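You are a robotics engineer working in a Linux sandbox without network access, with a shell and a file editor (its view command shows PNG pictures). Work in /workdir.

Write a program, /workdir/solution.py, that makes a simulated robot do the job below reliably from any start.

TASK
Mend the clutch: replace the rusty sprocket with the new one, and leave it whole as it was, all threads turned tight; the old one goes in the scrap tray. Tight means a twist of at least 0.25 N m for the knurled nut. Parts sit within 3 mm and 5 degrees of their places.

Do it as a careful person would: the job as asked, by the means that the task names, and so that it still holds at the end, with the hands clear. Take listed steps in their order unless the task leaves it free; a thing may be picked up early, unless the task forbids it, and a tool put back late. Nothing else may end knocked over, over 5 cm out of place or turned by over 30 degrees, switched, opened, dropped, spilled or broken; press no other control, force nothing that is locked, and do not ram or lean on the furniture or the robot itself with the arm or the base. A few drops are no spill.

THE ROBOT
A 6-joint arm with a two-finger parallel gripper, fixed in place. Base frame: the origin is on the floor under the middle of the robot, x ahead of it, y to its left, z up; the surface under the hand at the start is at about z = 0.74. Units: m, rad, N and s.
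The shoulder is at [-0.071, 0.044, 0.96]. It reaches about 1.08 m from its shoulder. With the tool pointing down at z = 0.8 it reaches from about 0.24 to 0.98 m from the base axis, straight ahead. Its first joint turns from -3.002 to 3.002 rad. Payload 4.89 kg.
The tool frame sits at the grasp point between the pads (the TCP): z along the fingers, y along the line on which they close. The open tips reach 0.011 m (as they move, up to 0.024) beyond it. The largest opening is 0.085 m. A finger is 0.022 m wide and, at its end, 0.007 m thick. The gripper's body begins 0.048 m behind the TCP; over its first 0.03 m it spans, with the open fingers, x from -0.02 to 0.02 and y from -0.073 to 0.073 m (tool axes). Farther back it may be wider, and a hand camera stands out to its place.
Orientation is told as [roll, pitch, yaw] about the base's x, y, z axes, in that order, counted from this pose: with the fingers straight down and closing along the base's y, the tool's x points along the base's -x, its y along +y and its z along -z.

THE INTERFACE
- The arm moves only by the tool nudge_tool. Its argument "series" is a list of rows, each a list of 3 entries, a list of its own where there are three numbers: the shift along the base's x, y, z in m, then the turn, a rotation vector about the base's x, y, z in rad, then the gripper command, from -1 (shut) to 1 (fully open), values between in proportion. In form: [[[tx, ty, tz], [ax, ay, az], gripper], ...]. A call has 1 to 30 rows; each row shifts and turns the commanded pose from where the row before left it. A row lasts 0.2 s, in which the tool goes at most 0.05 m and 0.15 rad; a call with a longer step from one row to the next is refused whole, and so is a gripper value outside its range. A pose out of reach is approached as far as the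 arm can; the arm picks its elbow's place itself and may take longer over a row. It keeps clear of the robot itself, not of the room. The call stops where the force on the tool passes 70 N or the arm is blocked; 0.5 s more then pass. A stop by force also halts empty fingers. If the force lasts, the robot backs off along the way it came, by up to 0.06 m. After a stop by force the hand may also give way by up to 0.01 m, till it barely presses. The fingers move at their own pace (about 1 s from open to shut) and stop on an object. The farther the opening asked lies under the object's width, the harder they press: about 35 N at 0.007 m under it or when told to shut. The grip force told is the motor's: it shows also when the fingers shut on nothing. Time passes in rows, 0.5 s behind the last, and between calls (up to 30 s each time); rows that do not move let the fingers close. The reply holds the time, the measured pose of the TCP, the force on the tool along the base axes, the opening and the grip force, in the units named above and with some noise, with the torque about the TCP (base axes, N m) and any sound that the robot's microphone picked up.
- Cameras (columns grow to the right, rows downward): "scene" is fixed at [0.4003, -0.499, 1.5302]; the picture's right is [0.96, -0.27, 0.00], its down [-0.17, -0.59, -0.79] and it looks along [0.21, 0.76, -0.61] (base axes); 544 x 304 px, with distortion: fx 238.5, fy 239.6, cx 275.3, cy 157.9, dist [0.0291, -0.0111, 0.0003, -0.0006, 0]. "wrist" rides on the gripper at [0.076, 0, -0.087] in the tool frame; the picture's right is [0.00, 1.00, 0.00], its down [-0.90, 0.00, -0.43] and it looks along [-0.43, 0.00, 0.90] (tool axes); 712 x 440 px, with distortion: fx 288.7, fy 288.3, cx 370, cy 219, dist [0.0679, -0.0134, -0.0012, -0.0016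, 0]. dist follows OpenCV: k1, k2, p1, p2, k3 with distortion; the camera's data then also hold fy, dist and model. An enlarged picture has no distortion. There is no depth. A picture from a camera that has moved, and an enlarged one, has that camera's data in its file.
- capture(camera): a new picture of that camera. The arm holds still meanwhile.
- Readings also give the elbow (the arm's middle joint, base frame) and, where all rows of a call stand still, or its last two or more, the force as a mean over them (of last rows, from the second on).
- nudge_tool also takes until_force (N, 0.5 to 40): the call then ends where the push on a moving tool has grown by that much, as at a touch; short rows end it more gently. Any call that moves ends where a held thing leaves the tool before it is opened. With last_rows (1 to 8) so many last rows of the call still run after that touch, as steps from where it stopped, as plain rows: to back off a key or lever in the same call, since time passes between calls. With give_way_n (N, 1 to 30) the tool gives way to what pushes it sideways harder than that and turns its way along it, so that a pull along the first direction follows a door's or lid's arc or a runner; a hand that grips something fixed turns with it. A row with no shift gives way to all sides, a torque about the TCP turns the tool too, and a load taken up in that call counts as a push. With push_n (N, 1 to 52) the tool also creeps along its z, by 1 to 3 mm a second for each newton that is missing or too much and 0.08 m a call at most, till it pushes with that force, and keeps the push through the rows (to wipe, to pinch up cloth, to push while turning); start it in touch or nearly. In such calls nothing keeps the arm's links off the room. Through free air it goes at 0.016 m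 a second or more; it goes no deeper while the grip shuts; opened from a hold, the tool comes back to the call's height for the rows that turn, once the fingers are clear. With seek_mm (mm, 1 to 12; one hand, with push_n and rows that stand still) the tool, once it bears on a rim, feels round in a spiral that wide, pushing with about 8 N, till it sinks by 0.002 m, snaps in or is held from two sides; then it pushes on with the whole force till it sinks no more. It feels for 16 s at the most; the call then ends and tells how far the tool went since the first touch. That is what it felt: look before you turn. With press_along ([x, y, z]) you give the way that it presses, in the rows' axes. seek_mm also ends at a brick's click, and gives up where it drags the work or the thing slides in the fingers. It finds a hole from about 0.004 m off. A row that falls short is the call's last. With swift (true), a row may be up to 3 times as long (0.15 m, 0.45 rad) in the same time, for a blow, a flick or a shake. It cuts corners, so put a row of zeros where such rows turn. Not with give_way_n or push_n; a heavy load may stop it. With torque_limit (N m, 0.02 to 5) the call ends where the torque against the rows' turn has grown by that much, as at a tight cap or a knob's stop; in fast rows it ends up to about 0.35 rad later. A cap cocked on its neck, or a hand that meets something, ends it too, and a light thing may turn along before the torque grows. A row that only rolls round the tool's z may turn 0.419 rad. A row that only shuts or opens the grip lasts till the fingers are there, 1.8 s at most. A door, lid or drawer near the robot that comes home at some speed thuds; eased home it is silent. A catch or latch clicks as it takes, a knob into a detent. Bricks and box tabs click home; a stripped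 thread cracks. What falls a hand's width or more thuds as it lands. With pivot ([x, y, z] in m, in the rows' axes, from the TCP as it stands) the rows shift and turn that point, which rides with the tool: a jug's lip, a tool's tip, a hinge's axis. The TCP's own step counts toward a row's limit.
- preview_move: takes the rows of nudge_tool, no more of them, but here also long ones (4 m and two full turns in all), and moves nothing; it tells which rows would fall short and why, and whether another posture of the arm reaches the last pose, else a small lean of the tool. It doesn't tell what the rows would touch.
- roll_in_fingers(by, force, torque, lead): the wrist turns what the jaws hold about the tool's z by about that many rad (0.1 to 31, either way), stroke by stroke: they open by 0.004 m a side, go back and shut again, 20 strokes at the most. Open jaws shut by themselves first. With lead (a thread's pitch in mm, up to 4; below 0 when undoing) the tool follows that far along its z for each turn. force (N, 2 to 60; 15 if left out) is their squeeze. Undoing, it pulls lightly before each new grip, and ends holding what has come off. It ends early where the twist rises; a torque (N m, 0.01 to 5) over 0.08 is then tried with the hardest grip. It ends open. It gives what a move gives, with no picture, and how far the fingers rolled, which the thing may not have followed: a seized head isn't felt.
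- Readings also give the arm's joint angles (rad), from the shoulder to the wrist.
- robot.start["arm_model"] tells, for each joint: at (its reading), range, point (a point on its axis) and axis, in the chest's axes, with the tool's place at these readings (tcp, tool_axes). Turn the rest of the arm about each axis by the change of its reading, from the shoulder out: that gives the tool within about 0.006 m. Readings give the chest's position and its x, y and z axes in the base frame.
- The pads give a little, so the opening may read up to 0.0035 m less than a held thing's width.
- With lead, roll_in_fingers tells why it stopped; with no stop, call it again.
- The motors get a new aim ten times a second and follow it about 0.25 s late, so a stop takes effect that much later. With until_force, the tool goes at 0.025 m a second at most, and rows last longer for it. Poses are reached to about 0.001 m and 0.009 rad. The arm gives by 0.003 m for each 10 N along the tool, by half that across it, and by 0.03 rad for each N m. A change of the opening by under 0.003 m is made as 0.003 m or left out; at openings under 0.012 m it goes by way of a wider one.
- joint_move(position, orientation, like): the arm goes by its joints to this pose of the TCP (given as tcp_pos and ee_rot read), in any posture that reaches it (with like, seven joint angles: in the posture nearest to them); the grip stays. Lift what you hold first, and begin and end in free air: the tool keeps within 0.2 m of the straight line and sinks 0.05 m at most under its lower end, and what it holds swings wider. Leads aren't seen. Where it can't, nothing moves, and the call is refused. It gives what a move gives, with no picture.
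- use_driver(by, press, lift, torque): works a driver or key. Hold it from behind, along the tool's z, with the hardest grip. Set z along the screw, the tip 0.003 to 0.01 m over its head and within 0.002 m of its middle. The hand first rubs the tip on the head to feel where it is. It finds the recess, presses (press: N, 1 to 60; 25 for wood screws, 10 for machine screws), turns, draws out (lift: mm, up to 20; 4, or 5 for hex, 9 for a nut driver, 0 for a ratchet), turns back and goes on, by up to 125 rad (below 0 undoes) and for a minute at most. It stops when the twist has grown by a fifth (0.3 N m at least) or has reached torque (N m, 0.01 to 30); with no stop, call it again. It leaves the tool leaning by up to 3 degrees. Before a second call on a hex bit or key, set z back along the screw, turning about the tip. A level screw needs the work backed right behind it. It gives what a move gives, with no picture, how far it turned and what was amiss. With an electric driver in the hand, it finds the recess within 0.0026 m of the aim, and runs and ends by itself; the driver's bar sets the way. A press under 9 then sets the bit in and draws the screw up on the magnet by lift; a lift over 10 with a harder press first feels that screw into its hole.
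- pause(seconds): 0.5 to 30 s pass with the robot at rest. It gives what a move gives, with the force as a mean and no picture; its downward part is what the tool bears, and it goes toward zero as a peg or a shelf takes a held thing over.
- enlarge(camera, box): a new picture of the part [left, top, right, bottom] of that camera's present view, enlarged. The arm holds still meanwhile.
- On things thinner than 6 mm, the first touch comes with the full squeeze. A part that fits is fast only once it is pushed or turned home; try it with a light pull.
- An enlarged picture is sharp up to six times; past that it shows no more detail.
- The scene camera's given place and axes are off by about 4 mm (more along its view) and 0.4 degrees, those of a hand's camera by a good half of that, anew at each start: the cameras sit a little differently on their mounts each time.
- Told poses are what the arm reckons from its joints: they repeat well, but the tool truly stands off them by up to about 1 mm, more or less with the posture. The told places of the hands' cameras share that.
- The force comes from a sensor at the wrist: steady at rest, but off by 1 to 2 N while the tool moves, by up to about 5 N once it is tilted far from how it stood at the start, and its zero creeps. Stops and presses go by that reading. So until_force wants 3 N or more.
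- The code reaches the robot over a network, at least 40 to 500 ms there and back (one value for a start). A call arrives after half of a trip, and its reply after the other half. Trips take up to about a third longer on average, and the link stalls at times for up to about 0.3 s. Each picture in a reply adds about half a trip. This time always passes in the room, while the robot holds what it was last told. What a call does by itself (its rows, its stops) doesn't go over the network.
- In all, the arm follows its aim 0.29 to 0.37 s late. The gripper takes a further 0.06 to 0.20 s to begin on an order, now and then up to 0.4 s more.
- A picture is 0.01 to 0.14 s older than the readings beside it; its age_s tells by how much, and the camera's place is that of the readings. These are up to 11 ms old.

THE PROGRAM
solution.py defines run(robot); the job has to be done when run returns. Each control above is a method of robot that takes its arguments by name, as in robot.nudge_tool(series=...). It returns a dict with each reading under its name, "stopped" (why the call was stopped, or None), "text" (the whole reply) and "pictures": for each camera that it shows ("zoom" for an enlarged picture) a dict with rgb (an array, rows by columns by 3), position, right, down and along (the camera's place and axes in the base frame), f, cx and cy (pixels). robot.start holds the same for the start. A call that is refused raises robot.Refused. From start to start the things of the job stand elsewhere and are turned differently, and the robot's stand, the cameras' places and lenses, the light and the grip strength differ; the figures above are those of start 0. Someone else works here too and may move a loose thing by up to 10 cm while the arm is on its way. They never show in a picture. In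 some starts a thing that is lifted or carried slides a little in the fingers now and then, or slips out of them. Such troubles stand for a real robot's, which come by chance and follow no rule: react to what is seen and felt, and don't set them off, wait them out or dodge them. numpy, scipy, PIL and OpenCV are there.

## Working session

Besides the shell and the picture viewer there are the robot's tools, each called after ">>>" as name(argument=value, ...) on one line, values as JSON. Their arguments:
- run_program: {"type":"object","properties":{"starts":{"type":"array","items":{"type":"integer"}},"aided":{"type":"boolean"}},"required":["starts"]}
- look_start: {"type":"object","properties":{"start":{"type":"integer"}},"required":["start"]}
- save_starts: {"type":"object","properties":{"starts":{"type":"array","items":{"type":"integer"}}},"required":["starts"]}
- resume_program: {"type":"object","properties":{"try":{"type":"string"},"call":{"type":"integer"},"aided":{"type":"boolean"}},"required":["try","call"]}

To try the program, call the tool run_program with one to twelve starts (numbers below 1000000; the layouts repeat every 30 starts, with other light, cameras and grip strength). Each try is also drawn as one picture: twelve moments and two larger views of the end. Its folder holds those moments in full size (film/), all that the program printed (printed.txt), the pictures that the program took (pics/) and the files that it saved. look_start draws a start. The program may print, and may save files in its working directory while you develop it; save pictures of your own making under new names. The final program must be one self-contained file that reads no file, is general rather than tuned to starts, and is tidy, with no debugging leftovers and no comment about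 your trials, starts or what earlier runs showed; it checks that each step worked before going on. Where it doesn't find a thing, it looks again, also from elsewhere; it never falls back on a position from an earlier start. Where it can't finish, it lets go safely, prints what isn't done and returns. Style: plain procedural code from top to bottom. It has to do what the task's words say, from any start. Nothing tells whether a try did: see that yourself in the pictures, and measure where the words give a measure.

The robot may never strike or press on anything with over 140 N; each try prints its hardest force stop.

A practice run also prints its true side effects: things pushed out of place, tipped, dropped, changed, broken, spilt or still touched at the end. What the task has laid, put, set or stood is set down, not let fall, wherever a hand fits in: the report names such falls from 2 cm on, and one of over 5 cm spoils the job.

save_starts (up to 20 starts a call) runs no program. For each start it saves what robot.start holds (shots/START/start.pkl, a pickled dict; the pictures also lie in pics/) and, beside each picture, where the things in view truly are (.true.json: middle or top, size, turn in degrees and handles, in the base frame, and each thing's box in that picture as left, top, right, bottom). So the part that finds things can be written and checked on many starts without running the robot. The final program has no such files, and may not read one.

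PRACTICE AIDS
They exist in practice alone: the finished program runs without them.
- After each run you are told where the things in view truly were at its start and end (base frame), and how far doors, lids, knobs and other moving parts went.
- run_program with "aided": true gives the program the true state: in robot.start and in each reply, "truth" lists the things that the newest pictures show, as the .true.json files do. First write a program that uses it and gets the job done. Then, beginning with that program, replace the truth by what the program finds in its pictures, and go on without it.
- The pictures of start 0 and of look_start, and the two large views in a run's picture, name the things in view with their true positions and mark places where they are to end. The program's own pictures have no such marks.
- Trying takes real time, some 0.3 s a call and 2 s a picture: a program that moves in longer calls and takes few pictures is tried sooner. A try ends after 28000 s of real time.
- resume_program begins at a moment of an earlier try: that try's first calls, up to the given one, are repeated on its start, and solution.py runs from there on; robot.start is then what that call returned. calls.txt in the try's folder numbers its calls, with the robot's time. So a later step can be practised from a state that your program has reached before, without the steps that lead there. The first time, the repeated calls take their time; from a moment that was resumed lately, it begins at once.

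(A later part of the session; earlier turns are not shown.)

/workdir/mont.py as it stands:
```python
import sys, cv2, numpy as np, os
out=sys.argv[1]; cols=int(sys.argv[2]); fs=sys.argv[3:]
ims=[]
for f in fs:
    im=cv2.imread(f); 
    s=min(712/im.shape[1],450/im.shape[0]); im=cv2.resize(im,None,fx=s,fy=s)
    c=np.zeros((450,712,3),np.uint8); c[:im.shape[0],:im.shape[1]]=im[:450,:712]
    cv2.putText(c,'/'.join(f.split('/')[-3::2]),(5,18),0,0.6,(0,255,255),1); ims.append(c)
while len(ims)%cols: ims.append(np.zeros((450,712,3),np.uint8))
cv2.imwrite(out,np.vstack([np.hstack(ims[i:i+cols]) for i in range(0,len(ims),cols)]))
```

View /workdir/pics/m1.png

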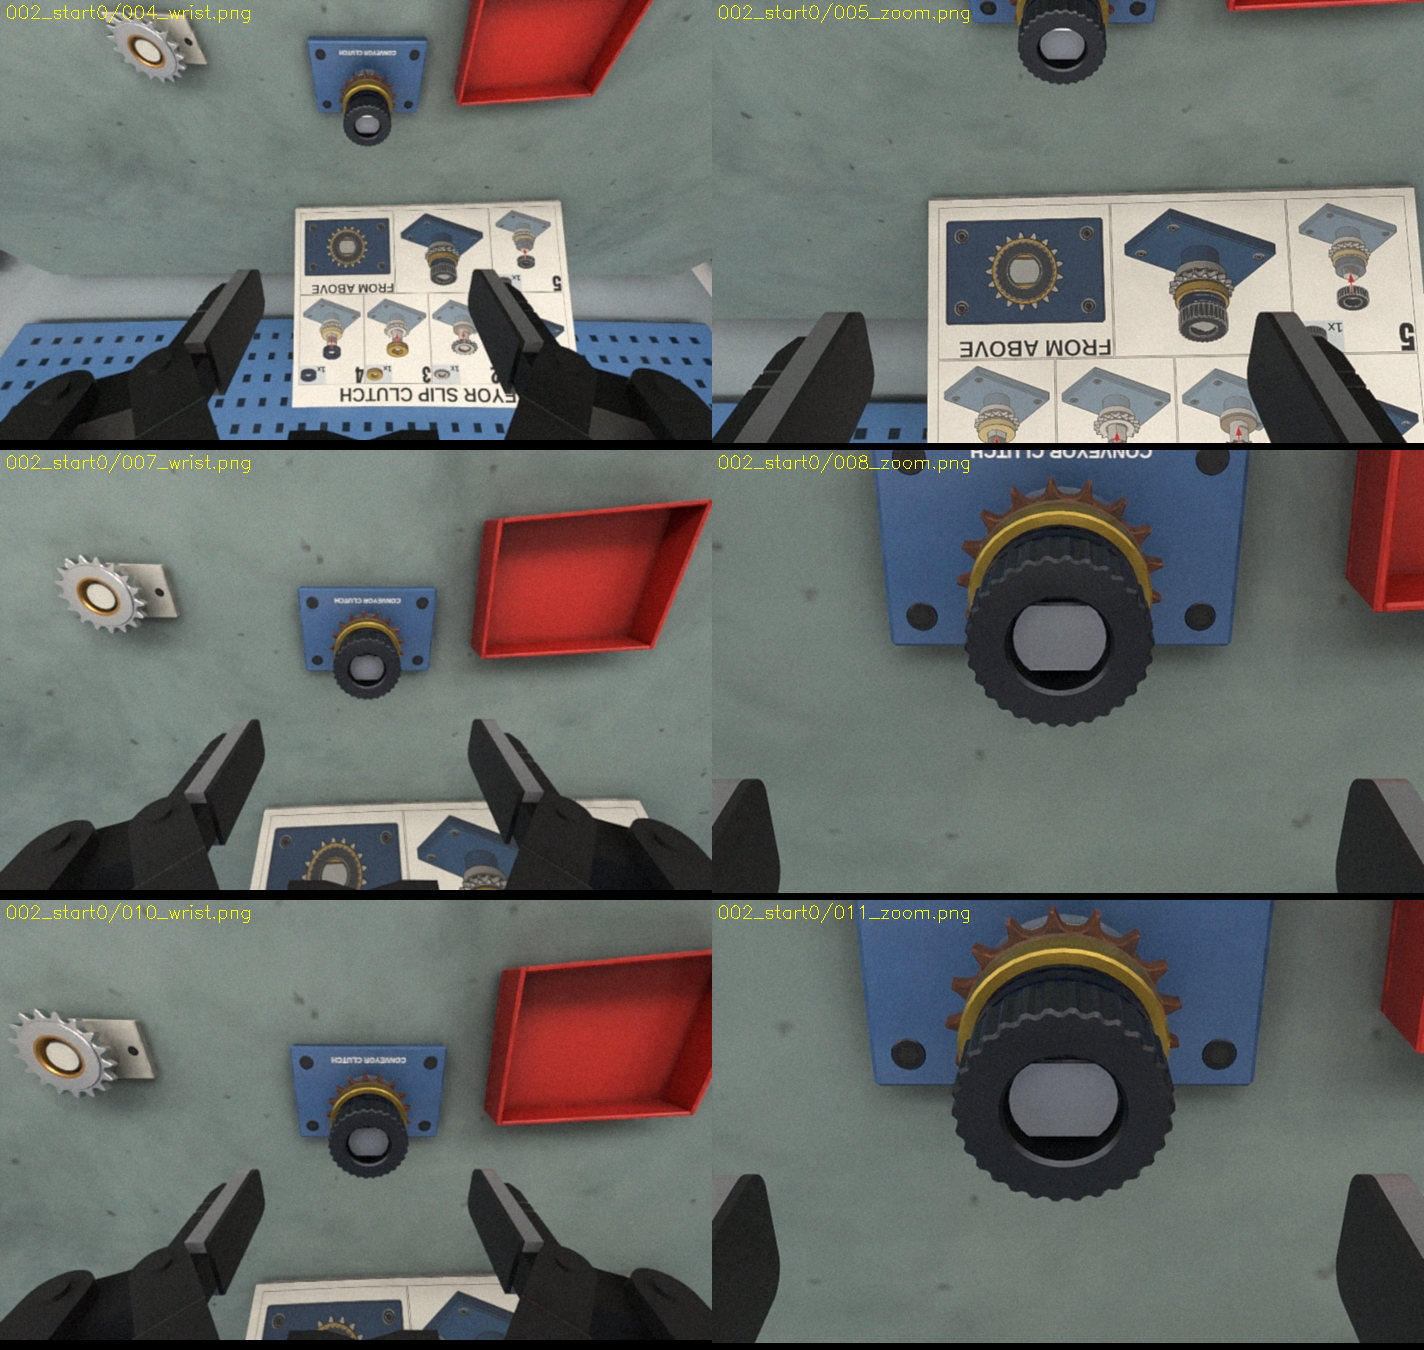

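View /workdir/pics/m2.png

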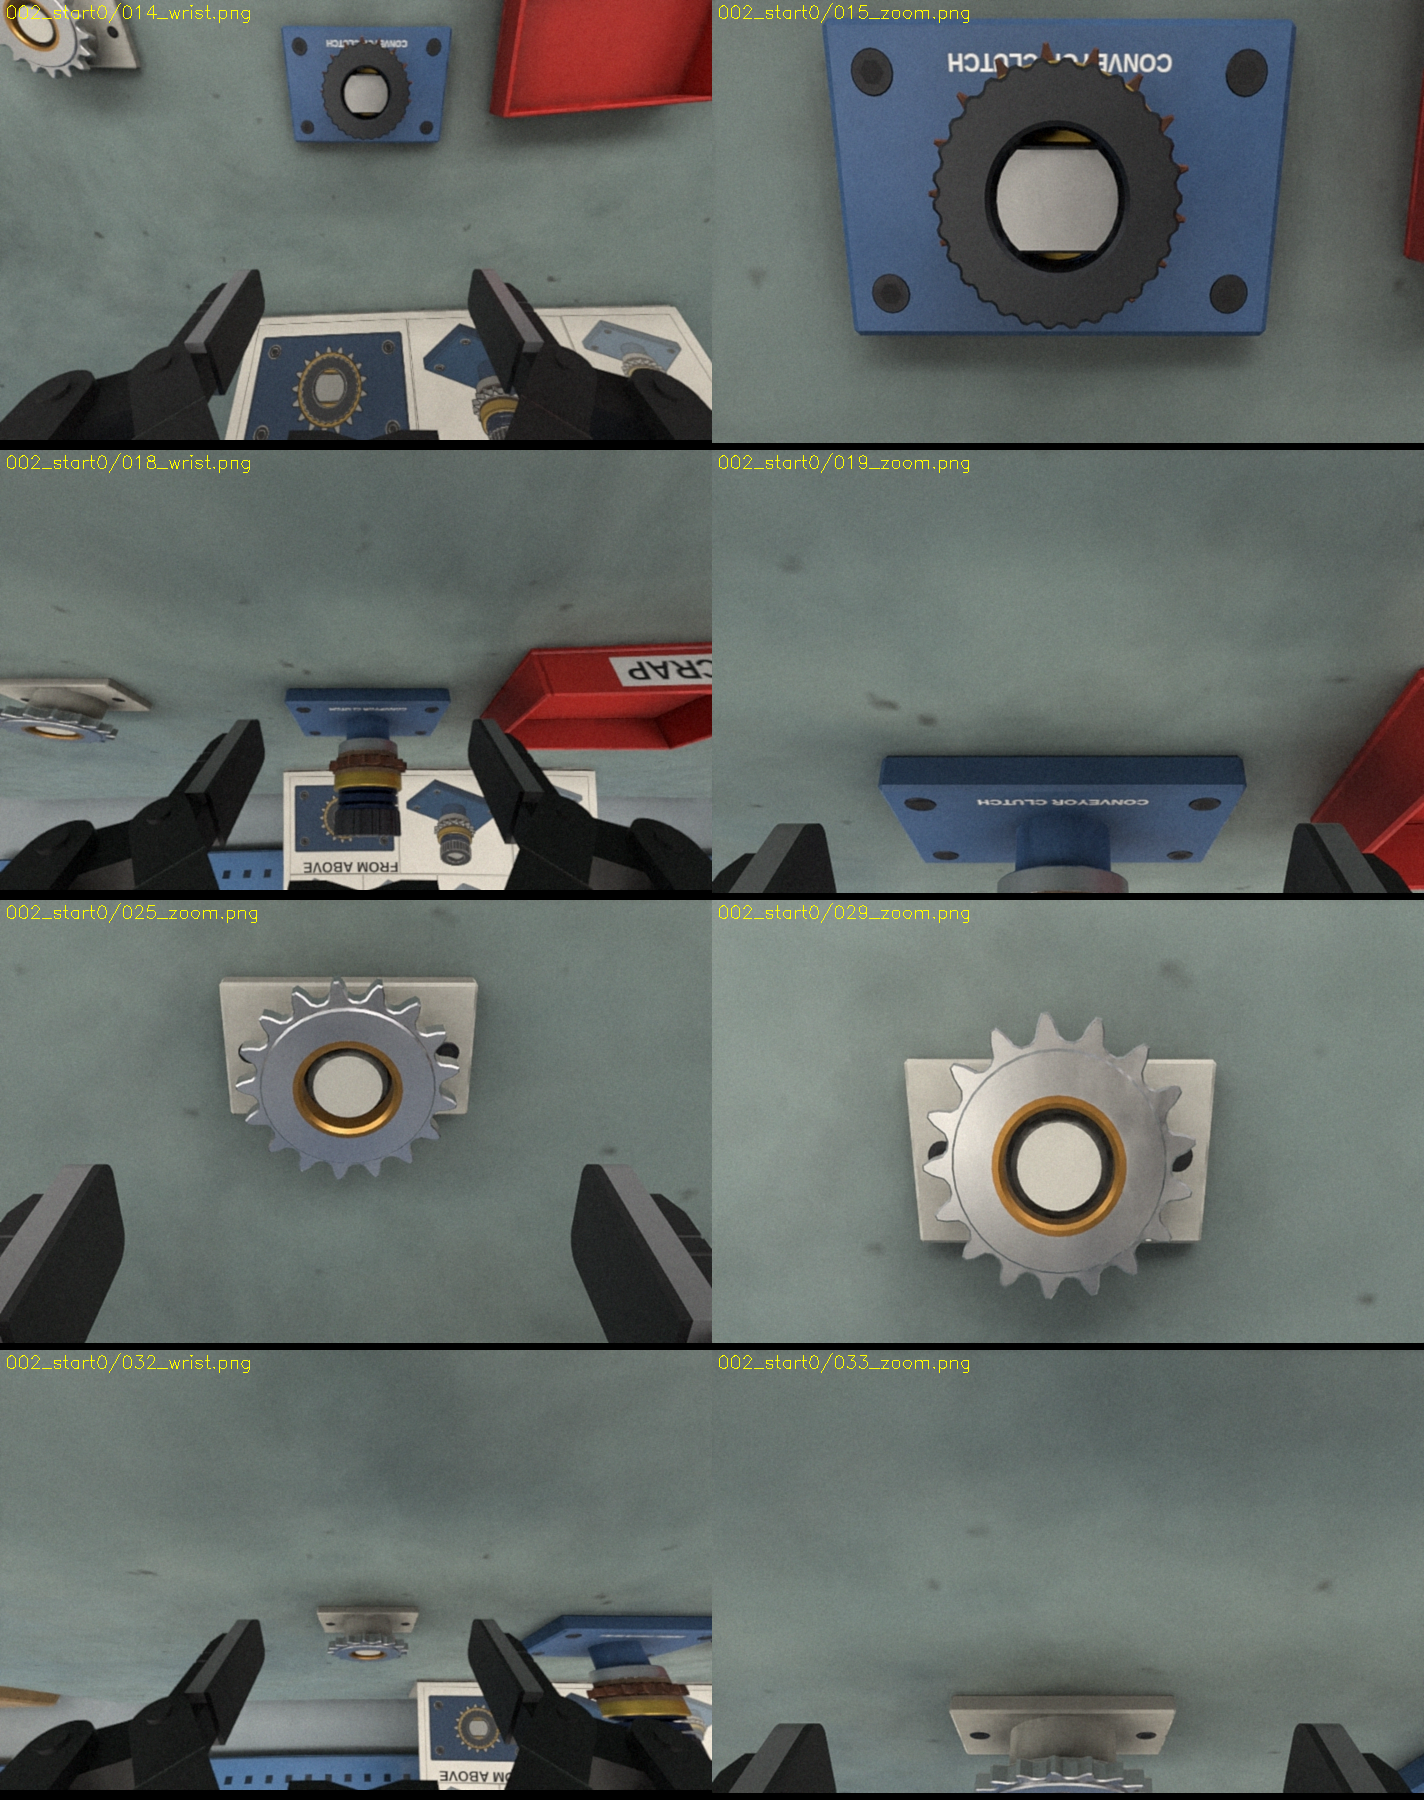

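```bash
cd /workdir; cat > solution.py <<'E'
import numpy as np, pickle
from scipy.spatial.transform import Rotation as Rot
def run(robot):
    st={'r':robot.start}
    def show(tag,r):
        st['r']=r
        print('##',tag); print('\n'.join(l for l in r['text'].split('\n') if not l.startswith(('chest','elbow'))))
        if 'truth' in r: print([(t['name'],t.get('centre'),t['yaw'],t.get('tilt')) for t in r['truth']])
    def go(p,rpy=(0,0,0),g=1,**k):
        r=st['r']
        p0=np.array(r['tcp_pos']); R0=Rot.from_euler('xyz',r['ee_rot']); R1=Rot.from_euler('xyz',rpy)
        d=np.array(p)-p0; w=(R1*R0.inv()).as_rotvec()
        n=int(max(np.linalg.norm(d)/0.04,np.linalg.norm(w)/0.12))+1
        for i in range(0,n,30):
            r=robot.nudge_tool(series=[[list(d/n),list(w/n),g]]*min(30,n-i),**k)
        show('go',r)
    def shot(box=None):
        r=robot.capture(camera='wrist')
        if box: 
            r=robot.enlarge(camera='wrist',box=box)
        show('shot',r)
    Y=np.pi/2
    go([0.43,0.58,1.0],(0,0,Y))
    go([0.40,0.64,0.98],(0,-0.3,Y))
    shot([200,150,540,400])
    go([0.43,0.5,0.9],(0,0,Y))
    go([0.43,0.53,0.80],(0,-0.8,Y))
    shot([300,170,440,330])
    go([0.43,0.52,0.9],(0,0,Y))
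    go([0.43,0.6,0.9],(0,0,Y))
    go([0.43,0.6,0.826],(0,0,Y),g=0.4)
    shot()
    show('grip',robot.nudge_tool(series=[[[0,0,0],[0,0,0],-1]]))
    shot([200,140,540,440])
    show('roll',robot.roll_in_fingers(by=-6.28,lead=-1.5,force=30))
    shot([200,140,540,440])
    show('roll',robot.roll_in_fingers(by=-31,lead=-1.5,force=30))
    shot([200,140,540,440])
E
```

```text
(no output)
```

>>> run_program(starts=[0], aided=true)

```text
start 0: the program crashed; ended at 5 s after 4 calls; force stops 0; side effects: none; picture: runs/003_start0/film.png
truly, at the start (base frame, m): new sprocket middle [0.62, 0.57, 0.764], turned 0.0 degrees; pressure plate middle [0.43, 0.6, 0.794], turned 0.0 degrees; disc spring pack middle [0.43, 0.6, 0.806], turned 0.0 degrees; knurled nut middle [0.43, 0.6, 0.819], turned 0.0 degrees; rusty sprocket middle [0.43, 0.6, 0.785], turned 0.0 degrees; scrap tray top [0.276, 0.563, 0.744], turned 3.0 degrees; scrap tray middle [0.276, 0.563, 0.754], turned 3.0 degrees
truly, at the end (base frame, m): new sprocket middle [0.62, 0.57, 0.764], turned 0.0 degrees; pressure plate middle [0.43, 0.6, 0.794], turned 0.0 degrees; disc spring pack middle [0.43, 0.6, 0.806], turned 0.0 degrees; knurled nut middle [0.43, 0.6, 0.819], turned 0.0 degrees; rusty sprocket middle [0.43, 0.6, 0.785], turned 0.0 degrees; scrap tray top [0.276, 0.563, 0.744], turned 3.0 degrees; scrap tray middle [0.276, 0.563, 0.754], turned 3.0 degrees; leaflet middle [0.335, 0.904, 0.873], turned 3.0 degrees
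## go
clock: 3.5
tcp_pos: [0.4301, 0.5798, 0.9994]
ee_rot: [0.004, 0.004, 1.571]
ft_force: [-0.3, 0.3, -1.1]
torque: [-0.05, -0.08, 0.01]
width: 0.0853
gripper_force: 0.2
joint angles: [0.806, 0.478, 0.0, 1.339, 1.812, 1.571, -0.764]
joints allow a turn about the tool's z of: [3.665, -2.269]
[('new sprocket', [0.62, 0.57, 0.764], 0.0, 0), ('pressure plate', [0.43, 0.6, 0.794], 0.0, 0), ('disc spring pack', [0.43, 0.6, 0.806], 0.0, 0), ('knurled nut', [0.43, 0.6, 0.819], 0.0, 0), ('rusty sprocket', [0.43, 0.6, 0.785], 0.0, 0), ('scrap tray', None, 3.0, None), ('scrap tray', [0.276, 0.563, 0.754], 3.0, 0), ('leaflet', [0.335, 0.904, 0.873], 3.0, 0)]
## go
clock: 4.9
tcp_pos: [0.3993, 0.6409, 0.9808]
ee_rot: [-0.002, -0.3, 1.571]
ft_force: [0.6, -1.0, -0.2]
torque: [0.15, 0.07, 0.01]
width: 0.0853
gripper_force: 0.0
joint angles: [0.831, 0.463, 0.0, 1.504, 2.192, 1.372, -0.717]
joints allow a turn about the tool's z of: [3.665, -2.269]
[('new sprocket', [0.62, 0.57, 0.764], 0.0, 0), ('pressure plate', [0.43, 0.6, 0.794], 0.0, 0), ('disc spring pack', [0.43, 0.6, 0.806], 0.0, 0), ('knurled nut', [0.43, 0.6, 0.819], 0.0, 0), ('rusty sprocket', [0.43, 0.6, 0.785], 0.0, 0), ('scrap tray', None, 3.0, None), ('scrap tray', [0.276, 0.563, 0.754], 3.0, 0), ('leaflet', [0.335, 0.904, 0.873], 3.0, 0)]
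## shot
1.80 times; it has an f, cx and cy of its own
[('new sprocket', [0.62, 0.57, 0.764], 0.0, 0), ('pressure plate', [0.43, 0.6, 0.794], 0.0, 0), ('disc spring pack', [0.43, 0.6, 0.806], 0.0, 0), ('knurled nut', [0.43, 0.6, 0.819], 0.0, 0), ('rusty sprocket', [0.43, 0.6, 0.785], 0.0, 0), ('scrap tray', None, 3.0, None), ('scrap tray', [0.276, 0.563, 0.754], 3.0, 0), ('leaflet', [0.335, 0.904, 0.873], 3.0, 0)]
Traceback (most recent call last):
  File "solution.py", line 26, in run
    go([0.43,0.5,0.9],(0,0,Y))
    ~~^^^^^^^^^^^^^^^^^^^^^^^^
  File "solution.py", line 11, in go
    p0=np.array(r['tcp_pos']); R0=Rot.from_euler('xyz',r['ee_rot']); R1=Rot.from_euler('xyz',rpy)
                ~^^^^^^^^^^^
KeyError: 'tcp_pos'
```

```bash
cd /workdir; sed -i "s/        st\['r'\]=r$/        if 'tcp_pos' in r: st['r']=r/" solution.py; sed -i "s/if 'truth' in r: print/if 'truth' in r and tag=='shot': print/" solution.py; grep -n "st\['r'\]" solution.py
```

```text
6:        if 'tcp_pos' in r: st['r']=r
10:        r=st['r']
```

>>> run_program(starts=[0], aided=true)

```text
start 0: the program ran to its end; ended at 139 s after 21 calls; force stops 0; side effects: none; picture: runs/004_start0/film.png
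truly, at the start (base frame, m): new sprocket middle [0.62, 0.57, 0.764], turned 0.0 degrees; pressure plate middle [0.43, 0.6, 0.794], turned 0.0 degrees; disc spring pack middle [0.43, 0.6, 0.806], turned 0.0 degrees; knurled nut middle [0.43, 0.6, 0.819], turned 0.0 degrees; rusty sprocket middle [0.43, 0.6, 0.785], turned 0.0 degrees; scrap tray top [0.276, 0.563, 0.744], turned 3.0 degrees; scrap tray middle [0.276, 0.563, 0.754], turned 3.0 degrees
truly, at the end (base frame, m): new sprocket middle [0.62, 0.57, 0.764], turned 0.0 degrees; pressure plate middle [0.43, 0.6, 0.795], turned 0.0 degrees; disc spring pack middle [0.43, 0.6, 0.806], turned 0.0 degrees; knurled nut middle [0.43, 0.6, 0.823], turned 109.0 degrees; rusty sprocket middle [0.43, 0.6, 0.785], turned 0.0 degrees; scrap tray top [0.276, 0.563, 0.744], turned 3.0 degrees; scrap tray middle [0.276, 0.563, 0.754], turned 3.0 degrees; leaflet middle [0.335, 0.904, 0.873], turned 3.0 degrees
sure plate', [0.43, 0.6, 0.794], 0.0, 0), ('disc spring pack', [0.43, 0.6, 0.806], 0.0, 0), ('knurled nut', [0.43, 0.6, 0.819], 0.0, 0), ('rusty sprocket', [0.43, 0.6, 0.785], 0.0, 0), ('scrap tray', None, 3.0, None), ('scrap tray', [0.276, 0.563, 0.754], 3.0, 0), ('leaflet', [0.335, 0.904, 0.873], 3.0, 0)]
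## grip
clock: 17.2
tcp_pos: [0.4299, 0.5994, 0.8264]
ee_rot: [-0.003, -0.002, 1.571]
ft_force: [-0.5, -1.3, 1.3]
mean force: [0.66, -0.17, 0.05]
torque: [-0.05, 0.25, 0.12]
width: 0.0416
gripper_force: 34.3
joint angles: [0.827, 0.681, 0.0, 1.492, 2.176, 1.573, -0.744]
joints allow a turn about the tool's z of: [3.665, -2.269]
## shot
1.51 times; it has an f, cx and cy of its own
[('new sprocket', [0.62, 0.57, 0.764], 0.0, 0), ('pressure plate', [0.43, 0.6, 0.794], 0.0, 0), ('disc spring pack', [0.43, 0.6, 0.806], 0.0, 0), ('knurled nut', [0.43, 0.6, 0.819], 0.0, 0), ('rusty sprocket', [0.43, 0.6, 0.785], 0.0, 0), ('scrap tray', None, 3.0, None), ('scrap tray', [0.276, 0.563, 0.754], 3.0, 0), ('leaflet', [0.335, 0.904, 0.873], 3.0, 0)]
## roll
clock: 65.5
tcp_pos: [0.4301, 0.6, 0.8293]
ee_rot: [-0.004, -0.014, 1.551]
ft_force: [0.2, -0.4, -0.3]
mean force: [-0.16, -0.43, -0.15]
torque: [0.05, 0.0, 0.0]
width: 0.0616
gripper_force: 0.1
joint angles: [0.824, 0.675, 0.0, 1.497, 2.187, 1.564, -0.726]
fingers rolled: -6.283
strokes: 5
## shot
1.51 times; it has an f, cx and cy of its own
[('new sprocket', [0.62, 0.57, 0.764], 0.0, 0), ('pressure plate', [0.43, 0.6, 0.795], 0.0, 0), ('disc spring pack', [0.43, 0.6, 0.806], 0.0, 0), ('knurled nut', [0.43, 0.6, 0.82], 0.0, 0), ('rusty sprocket', [0.43, 0.6, 0.785], 0.0, 0), ('scrap tray', None, 3.0, None), ('scrap tray', [0.276, 0.563, 0.754], 3.0, 0), ('leaflet', [0.335, 0.904, 0.873], 3.0, 0)]
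## roll
clock: 138.0
tcp_pos: [0.4294, 0.5998, 0.8325]
ee_rot: [-0.005, -0.002, -2.817]
ft_force: [-0.2, -0.5, -0.7]
mean force: [0.19, -0.63, -0.58]
torque: [0.05, -0.05, 0.02]
width: 0.0619
gripper_force: 0.1
joint angles: [0.826, 0.674, 0.0, 1.487, 2.162, 1.566, -2.641]
fingers rolled: -14.486
strokes: 6
## shot
1.51 times; it has an f, cx and cy of its own
[('new sprocket', [0.62, 0.57, 0.764], 0.0, 0), ('pressure plate', [0.43, 0.6, 0.795], 0.0, 0), ('disc spring pack', [0.43, 0.6, 0.806], 0.0, 0), ('knurled nut', [0.43, 0.6, 0.823], 109.0, 0), ('rusty sprocket', [0.43, 0.6, 0.785], 0.0, 0), ('scrap tray', None, 3.0, None), ('scrap tray', [0.276, 0.563, 0.754], 3.0, 0), ('leaflet', [0.335, 0.904, 0.873], 3.0, 0)]
```

```bash
cd /workdir; P=runs/004_start0/pics; ls $P | grep png; python3 mont.py pics/m1.png 2 $(ls $P/*zoom.png) $(ls $P/*wrist.png | sed -n '4p')
```

```text
000_scene.png
000_wrist.png
004_wrist.png
005_zoom.png
008_wrist.png
009_zoom.png
014_wrist.png
017_wrist.png
018_zoom.png
021_wrist.png
022_zoom.png
025_wrist.png
026_zoom.png
```

View /workdir/pics/m1.png

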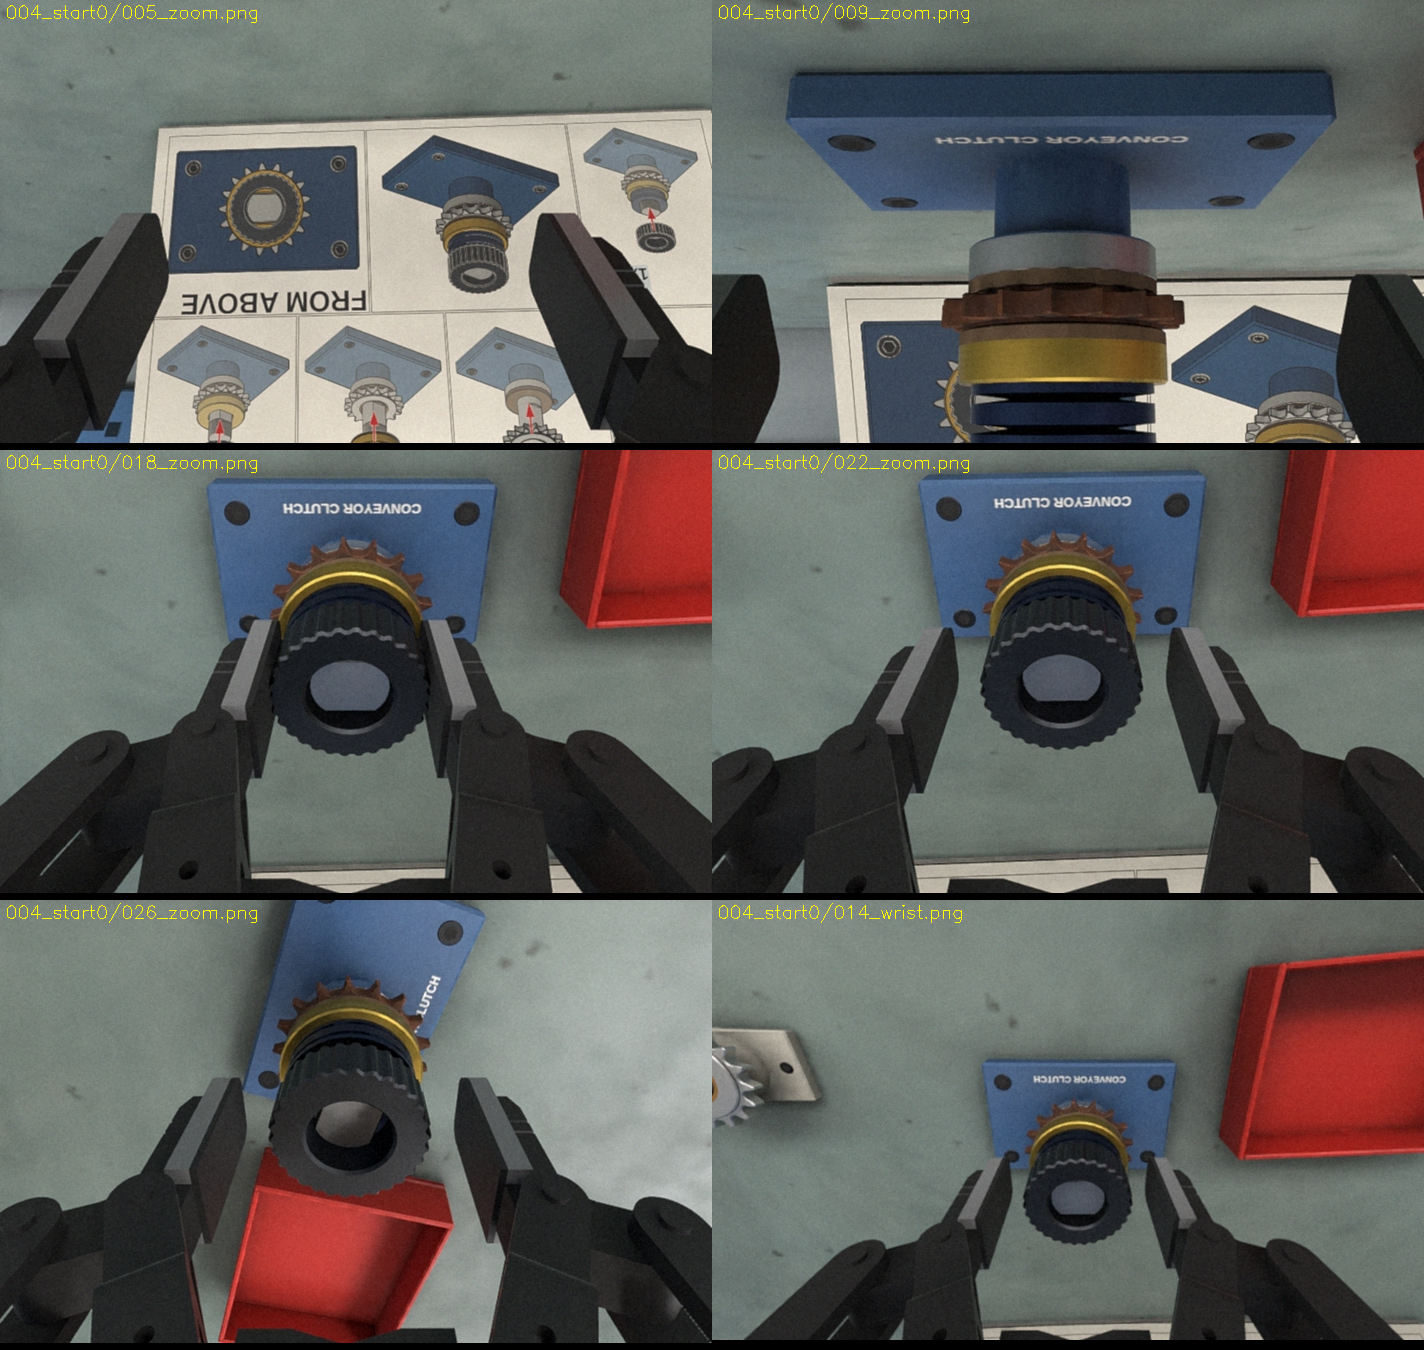

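```bash
cd /workdir; cat > xlib.py <<'E'
import numpy as np, pickle
from scipy.spatial.transform import Rotation as Rot
Y=np.pi/2
class X:
    def __init__(s,robot):
        s.robot=robot; s.r=robot.start
        if 'tcp_pos' not in s.r: s.r=robot.pause(seconds=0.5)
    def show(s,tag,r):
        if 'tcp_pos' in r: s.r=r
        print('##',tag,'stopped=',r['stopped'],' | '.join(l for l in r['text'].split('\n') if not l.startswith(('chest','elbow','joint'))))
        return r
    def truth(s,r):
        print('   T',[(t['name'][:6],t.get('centre'),t['yaw'],t.get('tilt')) for t in r.get('truth',[]) if t['name'] not in('scrap tray','leaflet')])
    def go(s,p,rpy=(0,0,Y),g=1,step=0.04,**k):
        r=s.r
        p0=np.array(r['tcp_pos']); R0=Rot.from_euler('xyz',r['ee_rot']); R1=Rot.from_euler('xyz',rpy)
        d=np.array(p)-p0; w=(R1*R0.inv()).as_rotvec()
        n=int(max(np.linalg.norm(d)/step,np.linalg.norm(w)/0.12))+1
        for i in range(0,n,30):
            r=s.robot.nudge_tool(series=[[list(d/n),list(w/n),g]]*min(30,n-i),**k)
        return s.show('go %s'%list(p),r)
    def rel(s,d,g,n=1,w=(0,0,0),**k):
        return s.show('rel %s'%list(d),s.robot.nudge_tool(series=[[[a/n for a in d],[a/n for a in w],g]]*n,**k))
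    def grip(s,g): return s.rel([0,0,0],g)
    def shot(s,box=None):
        r=s.robot.enlarge(camera='wrist',box=box) if box else s.robot.capture(camera='wrist')
        s.truth(r); return r
    def roll(s,**k): return s.show('roll %s'%k,s.robot.roll_in_fingers(**k))
def G(w): return 2*w/0.085-1
HB=[230,190,510,400]
E
cat > exp.py <<'E'
def run(robot):
    x=X(robot)
    for i in range(3):
        r=x.roll(by=-31,lead=-1.5,force=30)
        print(r.keys())
        x.shot(HB)
        if r['width']<0.045: break
E
cat xlib.py exp.py > solution.py; cat runs/004_start0/calls.txt | tail -8; grep -A14 "## roll" runs/004_start0/printed.txt | head -16
```

```text
14 17.3 s capture
15 17.6 s enlarge
16 65.5 s roll_in_fingers
17 65.7 s capture
18 65.9 s enlarge
19 138.0 s roll_in_fingers
20 138.2 s capture
21 138.4 s enlarge
## roll
clock: 65.5
tcp_pos: [0.4301, 0.6, 0.8293]
ee_rot: [-0.004, -0.014, 1.551]
ft_force: [0.2, -0.4, -0.3]
mean force: [-0.16, -0.43, -0.15]
torque: [0.05, 0.0, 0.0]
width: 0.0616
gripper_force: 0.1
joint angles: [0.824, 0.675, 0.0, 1.497, 2.187, 1.564, -0.726]
fingers rolled: -6.283
strokes: 5
## shot
1.51 times; it has an f, cx and cy of its own
[('new sprocket', [0.62, 0.57, 0.764], 0.0, 0), ('pressure plate', [0.43, 0.6, 0.795], 0.0, 0), ('disc spring pack', [0.43, 0.6, 0.806], 0.0, 0), ('knurled nut', [0.43, 0.6, 0.82], 0.0, 0), ('rusty sprocket', [0.43, 0.6, 0.785], 0.0, 0), ('scrap tray', None, 3.0, None), ('scrap tray', [0.276, 0.563, 0.754], 3.0, 0), ('leaflet', [0.335, 0.904, 0.873], 3.0, 0)]
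## roll
```

>>> resume_program(try="runs/004_start0", call=19, aided=true)

```text
start 0: the program ran to its end; ended at 347 s after 6 calls; force stops 0; side effects: none; picture: runs/005_start0/film.png
truly, at the start (base frame, m): new sprocket middle [0.62, 0.57, 0.764], turned 0.0 degrees; pressure plate middle [0.43, 0.6, 0.794], turned 0.0 degrees; disc spring pack middle [0.43, 0.6, 0.806], turned 0.0 degrees; knurled nut middle [0.43, 0.6, 0.819], turned 0.0 degrees; rusty sprocket middle [0.43, 0.6, 0.785], turned 0.0 degrees; scrap tray top [0.276, 0.563, 0.744], turned 3.0 degrees; scrap tray middle [0.276, 0.563, 0.754], turned 3.0 degrees
truly, at the end (base frame, m): new sprocket middle [0.62, 0.57, 0.764], turned 0.0 degrees; pressure plate middle [0.43, 0.6, 0.795], turned 0.0 degrees; disc spring pack middle [0.43, 0.6, 0.806], turned 0.0 degrees; knurled nut middle [0.43, 0.6, 0.823], turned -107.0 degrees; rusty sprocket middle [0.43, 0.6, 0.785], turned 0.0 degrees; scrap tray top [0.276, 0.563, 0.744], turned 3.0 degrees; scrap tray middle [0.276, 0.563, 0.754], turned 3.0 degrees; leaflet middle [0.335, 0.904, 0.873], turned 3.0 degrees
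## roll {'by': -31, 'lead': -1.5, 'force': 30} stopped= None clock: 207.5 | tcp_pos: [0.4301, 0.6001, 0.8341] | ee_rot: [0.009, -0.003, 0.615] | ft_force: [0.5, -0.4, -0.6] | mean force: [0.6, -0.25, -0.68] | torque: [0.05, 0.06, 0.01] | width: 0.0629 | gripper_force: 0.0 | fingers rolled: -6.528 | strokes: 6
dict_keys(['stopped', 'text', 'clock', 'tcp_pos', 'ee_rot', 'ft_force', 'mean force', 'torque', 'width', 'gripper_force', 'joint angles', 'elbow', 'chest position', 'chest axes', 'fingers rolled', 'strokes', 'truth', 'pictures'])
   T [('new sp', [0.62, 0.57, 0.764], 0.0, 0), ('pressu', [0.43, 0.6, 0.795], 0.0, 0), ('disc s', [0.43, 0.6, 0.806], 0.0, 0), ('knurle', [0.43, 0.6, 0.823], -96.0, 0), ('rusty ', [0.43, 0.6, 0.785], 0.0, 0)]
## roll {'by': -31, 'lead': -1.5, 'force': 30} stopped= it turns too hard, or the strokes slip, at about 0.66 N m clock: 282.6 | tcp_pos: [0.4305, 0.6004, 0.836] | ee_rot: [0.002, -0.004, 0.765] | ft_force: [0.7, -0.8, 0.1] | mean force: [0.51, -0.84, 0.09] | torque: [0.1, 0.07, 0.01] | width: 0.0616 | gripper_force: 0.0 | fingers rolled: -5.986 | strokes: 9 | stopped: it turns too hard, or the strokes slip, at about 0.66 N m
dict_keys(['stopped', 'text', 'clock', 'tcp_pos', 'ee_rot', 'ft_force', 'mean force', 'torque', 'width', 'gripper_force', 'joint angles', 'elbow', 'chest position', 'chest axes', 'fingers rolled', 'strokes', 'truth', 'pictures'])
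   T [('new sp', [0.62, 0.57, 0.764], 0.0, 0), ('pressu', [0.43, 0.6, 0.795], 0.0, 0), ('disc s', [0.43, 0.6, 0.806], 0.0, 0), ('knurle', [0.43, 0.6, 0.823], -98.0, 0), ('rusty ', [0.43, 0.6, 0.785], 0.0, 0)]
## roll {'by': -31, 'lead': -1.5, 'force': 30} stopped= None clock: 346.4 | tcp_pos: [0.4305, 0.6003, 0.8374] | ee_rot: [-0.007, 0.002, -2.883] | ft_force: [0.8, -0.1, 0.3] | mean force: [0.96, -0.39, 0.31] | torque: [0.01, 0.1, 0.0] | width: 0.0619 | gripper_force: 0.0 | fingers rolled: -8.901 | strokes: 7
dict_keys(['stopped', 'text', 'clock', 'tcp_pos', 'ee_rot', 'ft_force', 'mean force', 'torque', 'width', 'gripper_force', 'joint angles', 'elbow', 'chest position', 'chest axes', 'fingers rolled', 'strokes', 'truth', 'pictures'])
   T [('new sp', [0.62, 0.57, 0.764], 0.0, 0), ('pressu', [0.43, 0.6, 0.795], 0.0, 0), ('disc s', [0.43, 0.6, 0.806], 0.0, 0), ('knurle', [0.43, 0.6, 0.823], -107.0, 0), ('rusty ', [0.43, 0.6, 0.785], 0.0, 0)]
```

```bash
cd /workdir; cat > exp.py <<'E'
def run(robot):
    x=X(robot)
    x.go([0.43,0.6,0.836],x.r['ee_rot'],g=0.4)
    x.grip(-1)
    x.shot(HB)
    for i in range(4):
        r=x.rel([0,0,0.003],-1,n=2,until_force=8)
        x.shot(HB)
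        if r['stopped']: break
E
cat xlib.py exp.py > solution.py; P=runs/005_start0/pics; python3 mont.py pics/m1.png 2 $(ls $P/*zoom.png)
```

```text
(no output)
```

>>> resume_program(try="runs/004_start0", call=19, aided=true)

```text
start 0: the program ran to its end; ended at 148 s after 11 calls; force stops 0; side effects: sc nut is still touched; picture: runs/006_start0/film.png
truly, at the start (base frame, m): new sprocket middle [0.62, 0.57, 0.764], turned 0.0 degrees; pressure plate middle [0.43, 0.6, 0.794], turned 0.0 degrees; disc spring pack middle [0.43, 0.6, 0.806], turned 0.0 degrees; knurled nut middle [0.43, 0.6, 0.819], turned 0.0 degrees; rusty sprocket middle [0.43, 0.6, 0.785], turned 0.0 degrees; scrap tray top [0.276, 0.563, 0.744], turned 3.0 degrees; scrap tray middle [0.276, 0.563, 0.754], turned 3.0 degrees
truly, at the end (base frame, m): new sprocket middle [0.62, 0.57, 0.764], turned 0.0 degrees; pressure plate middle [0.43, 0.6, 0.795], turned 0.0 degrees; disc spring pack middle [0.43, 0.6, 0.806], turned 0.0 degrees; knurled nut middle [0.43, 0.6, 0.836], turned 109.0 degrees; rusty sprocket middle [0.43, 0.6, 0.785], turned 0.0 degrees; scrap tray top [0.276, 0.563, 0.744], turned 3.0 degrees; scrap tray middle [0.276, 0.563, 0.754], turned 3.0 degrees; leaflet middle [0.335, 0.904, 0.873], turned 3.0 degrees
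## go [0.43, 0.6, 0.836] stopped= None clock: 139.7 | tcp_pos: [0.4292, 0.5999, 0.8355] | ee_rot: [-0.005, -0.002, -2.817] | ft_force: [0.2, -1.0, -1.0] | torque: [0.13, 0.03, 0.02] | width: 0.0588 | gripper_force: 0.0
## rel [0, 0, 0] stopped= None clock: 141.7 | tcp_pos: [0.4293, 0.5998, 0.8356] | ee_rot: [-0.005, 0.0, -2.817] | ft_force: [0.3, -0.8, -0.6] | mean force: [0.36, -0.74, -0.61] | torque: [0.08, 0.05, 0.01] | width: 0.0421 | gripper_force: 34.9
   T [('new sp', [0.62, 0.57, 0.764], 0.0, 0), ('pressu', [0.43, 0.6, 0.795], 0.0, 0), ('disc s', [0.43, 0.6, 0.806], 0.0, 0), ('knurle', [0.43, 0.6, 0.823], 109.0, 0), ('rusty ', [0.43, 0.6, 0.785], 0.0, 0)]
## rel [0, 0, 0.003] stopped= None clock: 143.2 | tcp_pos: [0.4294, 0.6001, 0.8388] | ee_rot: [-0.005, 0.0, -2.817] | ft_force: [0.5, -0.5, -1.5] | torque: [0.06, 0.05, 0.01] | width: 0.0421 | gripper_force: 34.3
   T [('new sp', [0.62, 0.57, 0.764], 0.0, 0), ('pressu', [0.43, 0.6, 0.795], 0.0, 0), ('disc s', [0.43, 0.6, 0.806], 0.0, 0), ('knurle', [0.43, 0.6, 0.826], 109.0, 0), ('rusty ', [0.43, 0.6, 0.785], 0.0, 0)]
## rel [0, 0, 0.003] stopped= None clock: 144.6 | tcp_pos: [0.4295, 0.5999, 0.8412] | ee_rot: [-0.005, -0.002, -2.817] | ft_force: [0.2, -0.7, -1.5] | torque: [0.08, 0.01, -0.01] | width: 0.0421 | gripper_force: 34.4
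   T [('new sp', [0.62, 0.57, 0.764], 0.0, 0), ('pressu', [0.43, 0.6, 0.795], 0.0, 0), ('disc s', [0.43, 0.6, 0.806], 0.0, 0), ('knurle', [0.43, 0.6, 0.83], 109.0, 0), ('rusty ', [0.43, 0.6, 0.785], 0.0, 0)]
## rel [0, 0, 0.003] stopped= None clock: 146.0 | tcp_pos: [0.4292, 0.6001, 0.8455] | ee_rot: [-0.005, -0.002, -2.817] | ft_force: [0.2, 0.0, -2.2] | torque: [0.0, 0.02, 0.0] | width: 0.0421 | gripper_force: 34.4
   T [('new sp', [0.62, 0.57, 0.764], 0.0, 0), ('pressu', [0.43, 0.6, 0.795], 0.0, 0), ('disc s', [0.43, 0.6, 0.806], 0.0, 0), ('knurle', [0.43, 0.6, 0.833], 109.0, 0), ('rusty ', [0.43, 0.6, 0.785], 0.0, 0)]
## rel [0, 0, 0.003] stopped= None clock: 147.4 | tcp_pos: [0.4294, 0.6, 0.8481] | ee_rot: [-0.005, 0.0, -2.817] | ft_force: [0.0, -0.1, -1.8] | torque: [0.0, -0.01, -0.02] | width: 0.0421 | gripper_force: 34.5
   T [('new sp', [0.62, 0.57, 0.764], 0.0, 0), ('pressu', [0.43, 0.6, 0.795], 0.0, 0), ('disc s', [0.43, 0.6, 0.806], 0.0, 0), ('knurle', [0.43, 0.6, 0.836], 109.0, 0), ('rusty ', [0.43, 0.6, 0.785], 0.0, 0)]
```

View /workdir/pics/m1.png

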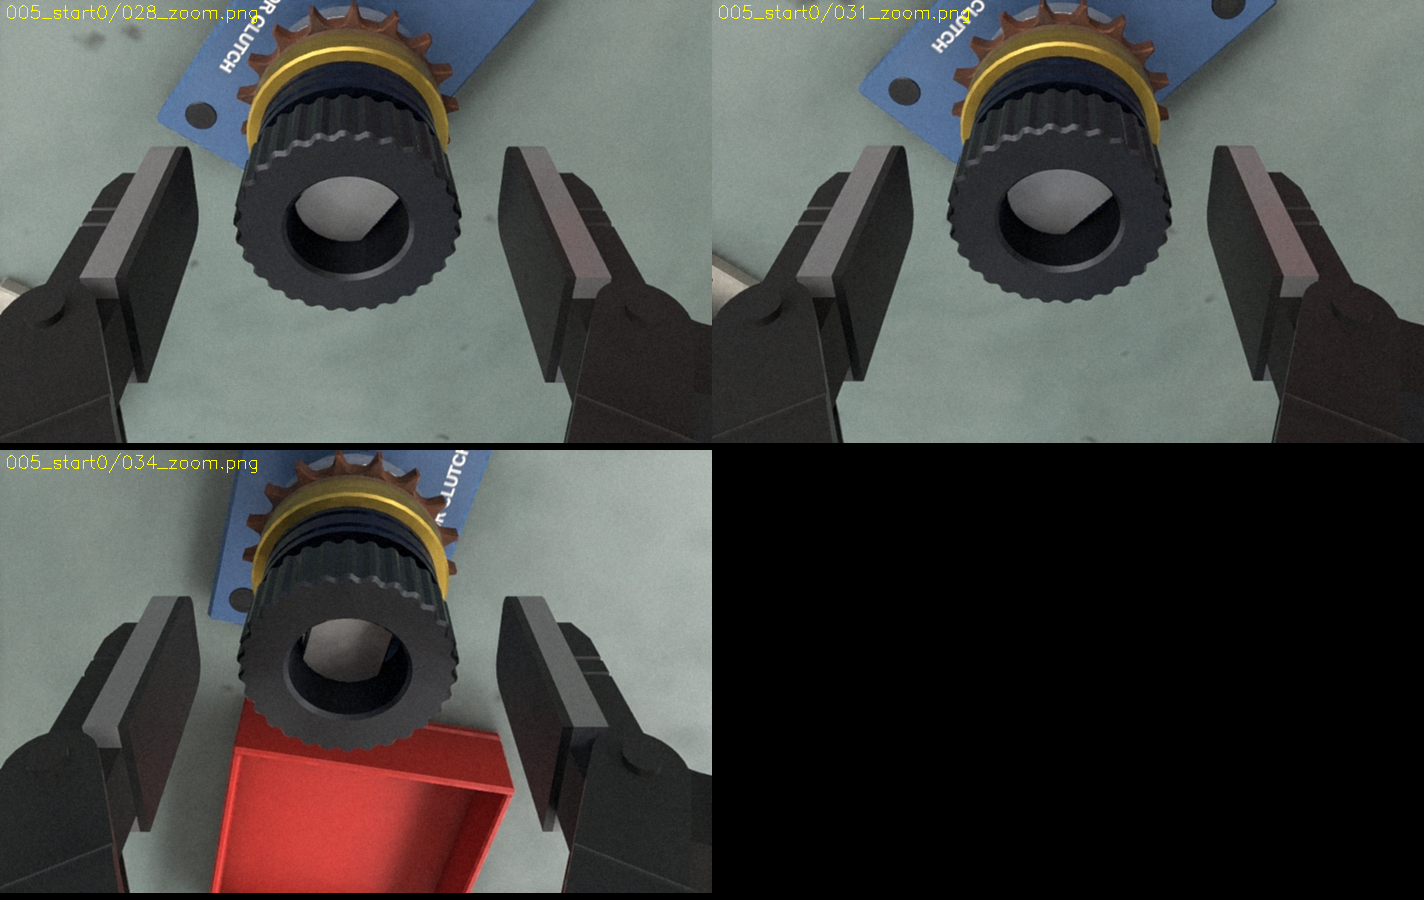

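```bash
cd /workdir; cat > exp.py <<'E'
def run(robot):
    x=X(robot)
    x.go([0.50,0.47,0.9])
    for w in (0.085,0.06,0.054,0.046,0.04):
        x.go([0.50,0.47,0.772],g=G(w))
        x.grip(G(w))
        x.rel([0,0,-0.03],G(w),n=30,until_force=4)
        x.show('p',robot.pause(seconds=0.5))
    x.go([0.50,0.47,0.9],g=0.4)
    x.go([0.43,0.6,0.9],g=0.4)
    print(x.r['text'])
    x.rel([0,0,0],0.4,n=6,w=(0,0,-1.9))
    print(x.r['text'])
    x.go([0.43,0.6,0.834],x.r['ee_rot'],g=0.4)
    for k in range(5):
        x.grip(-1)
        for j in range(4):
            x.rel([0,0,0.0003],-1,n=5,w=(0,0,1.2))
            x.show('p',robot.pause(seconds=0.5))
        x.shot(HB)
        z=x.r['tcp_pos'][2]
        r=x.rel([0,0,0.005],-1,n=10,until_force=5)
        x.show('p',robot.pause(seconds=0.5))
        if not r['stopped']: break
        x.go([0.43,0.6,z],x.r['ee_rot'],g=-1)
        x.grip(0.3)
        x.rel([0,0,0],0.3,n=12,w=(0,0,-4.8))
    x.shot(HB)
E
cat xlib.py exp.py > solution.py
```

```text
(no output)
```

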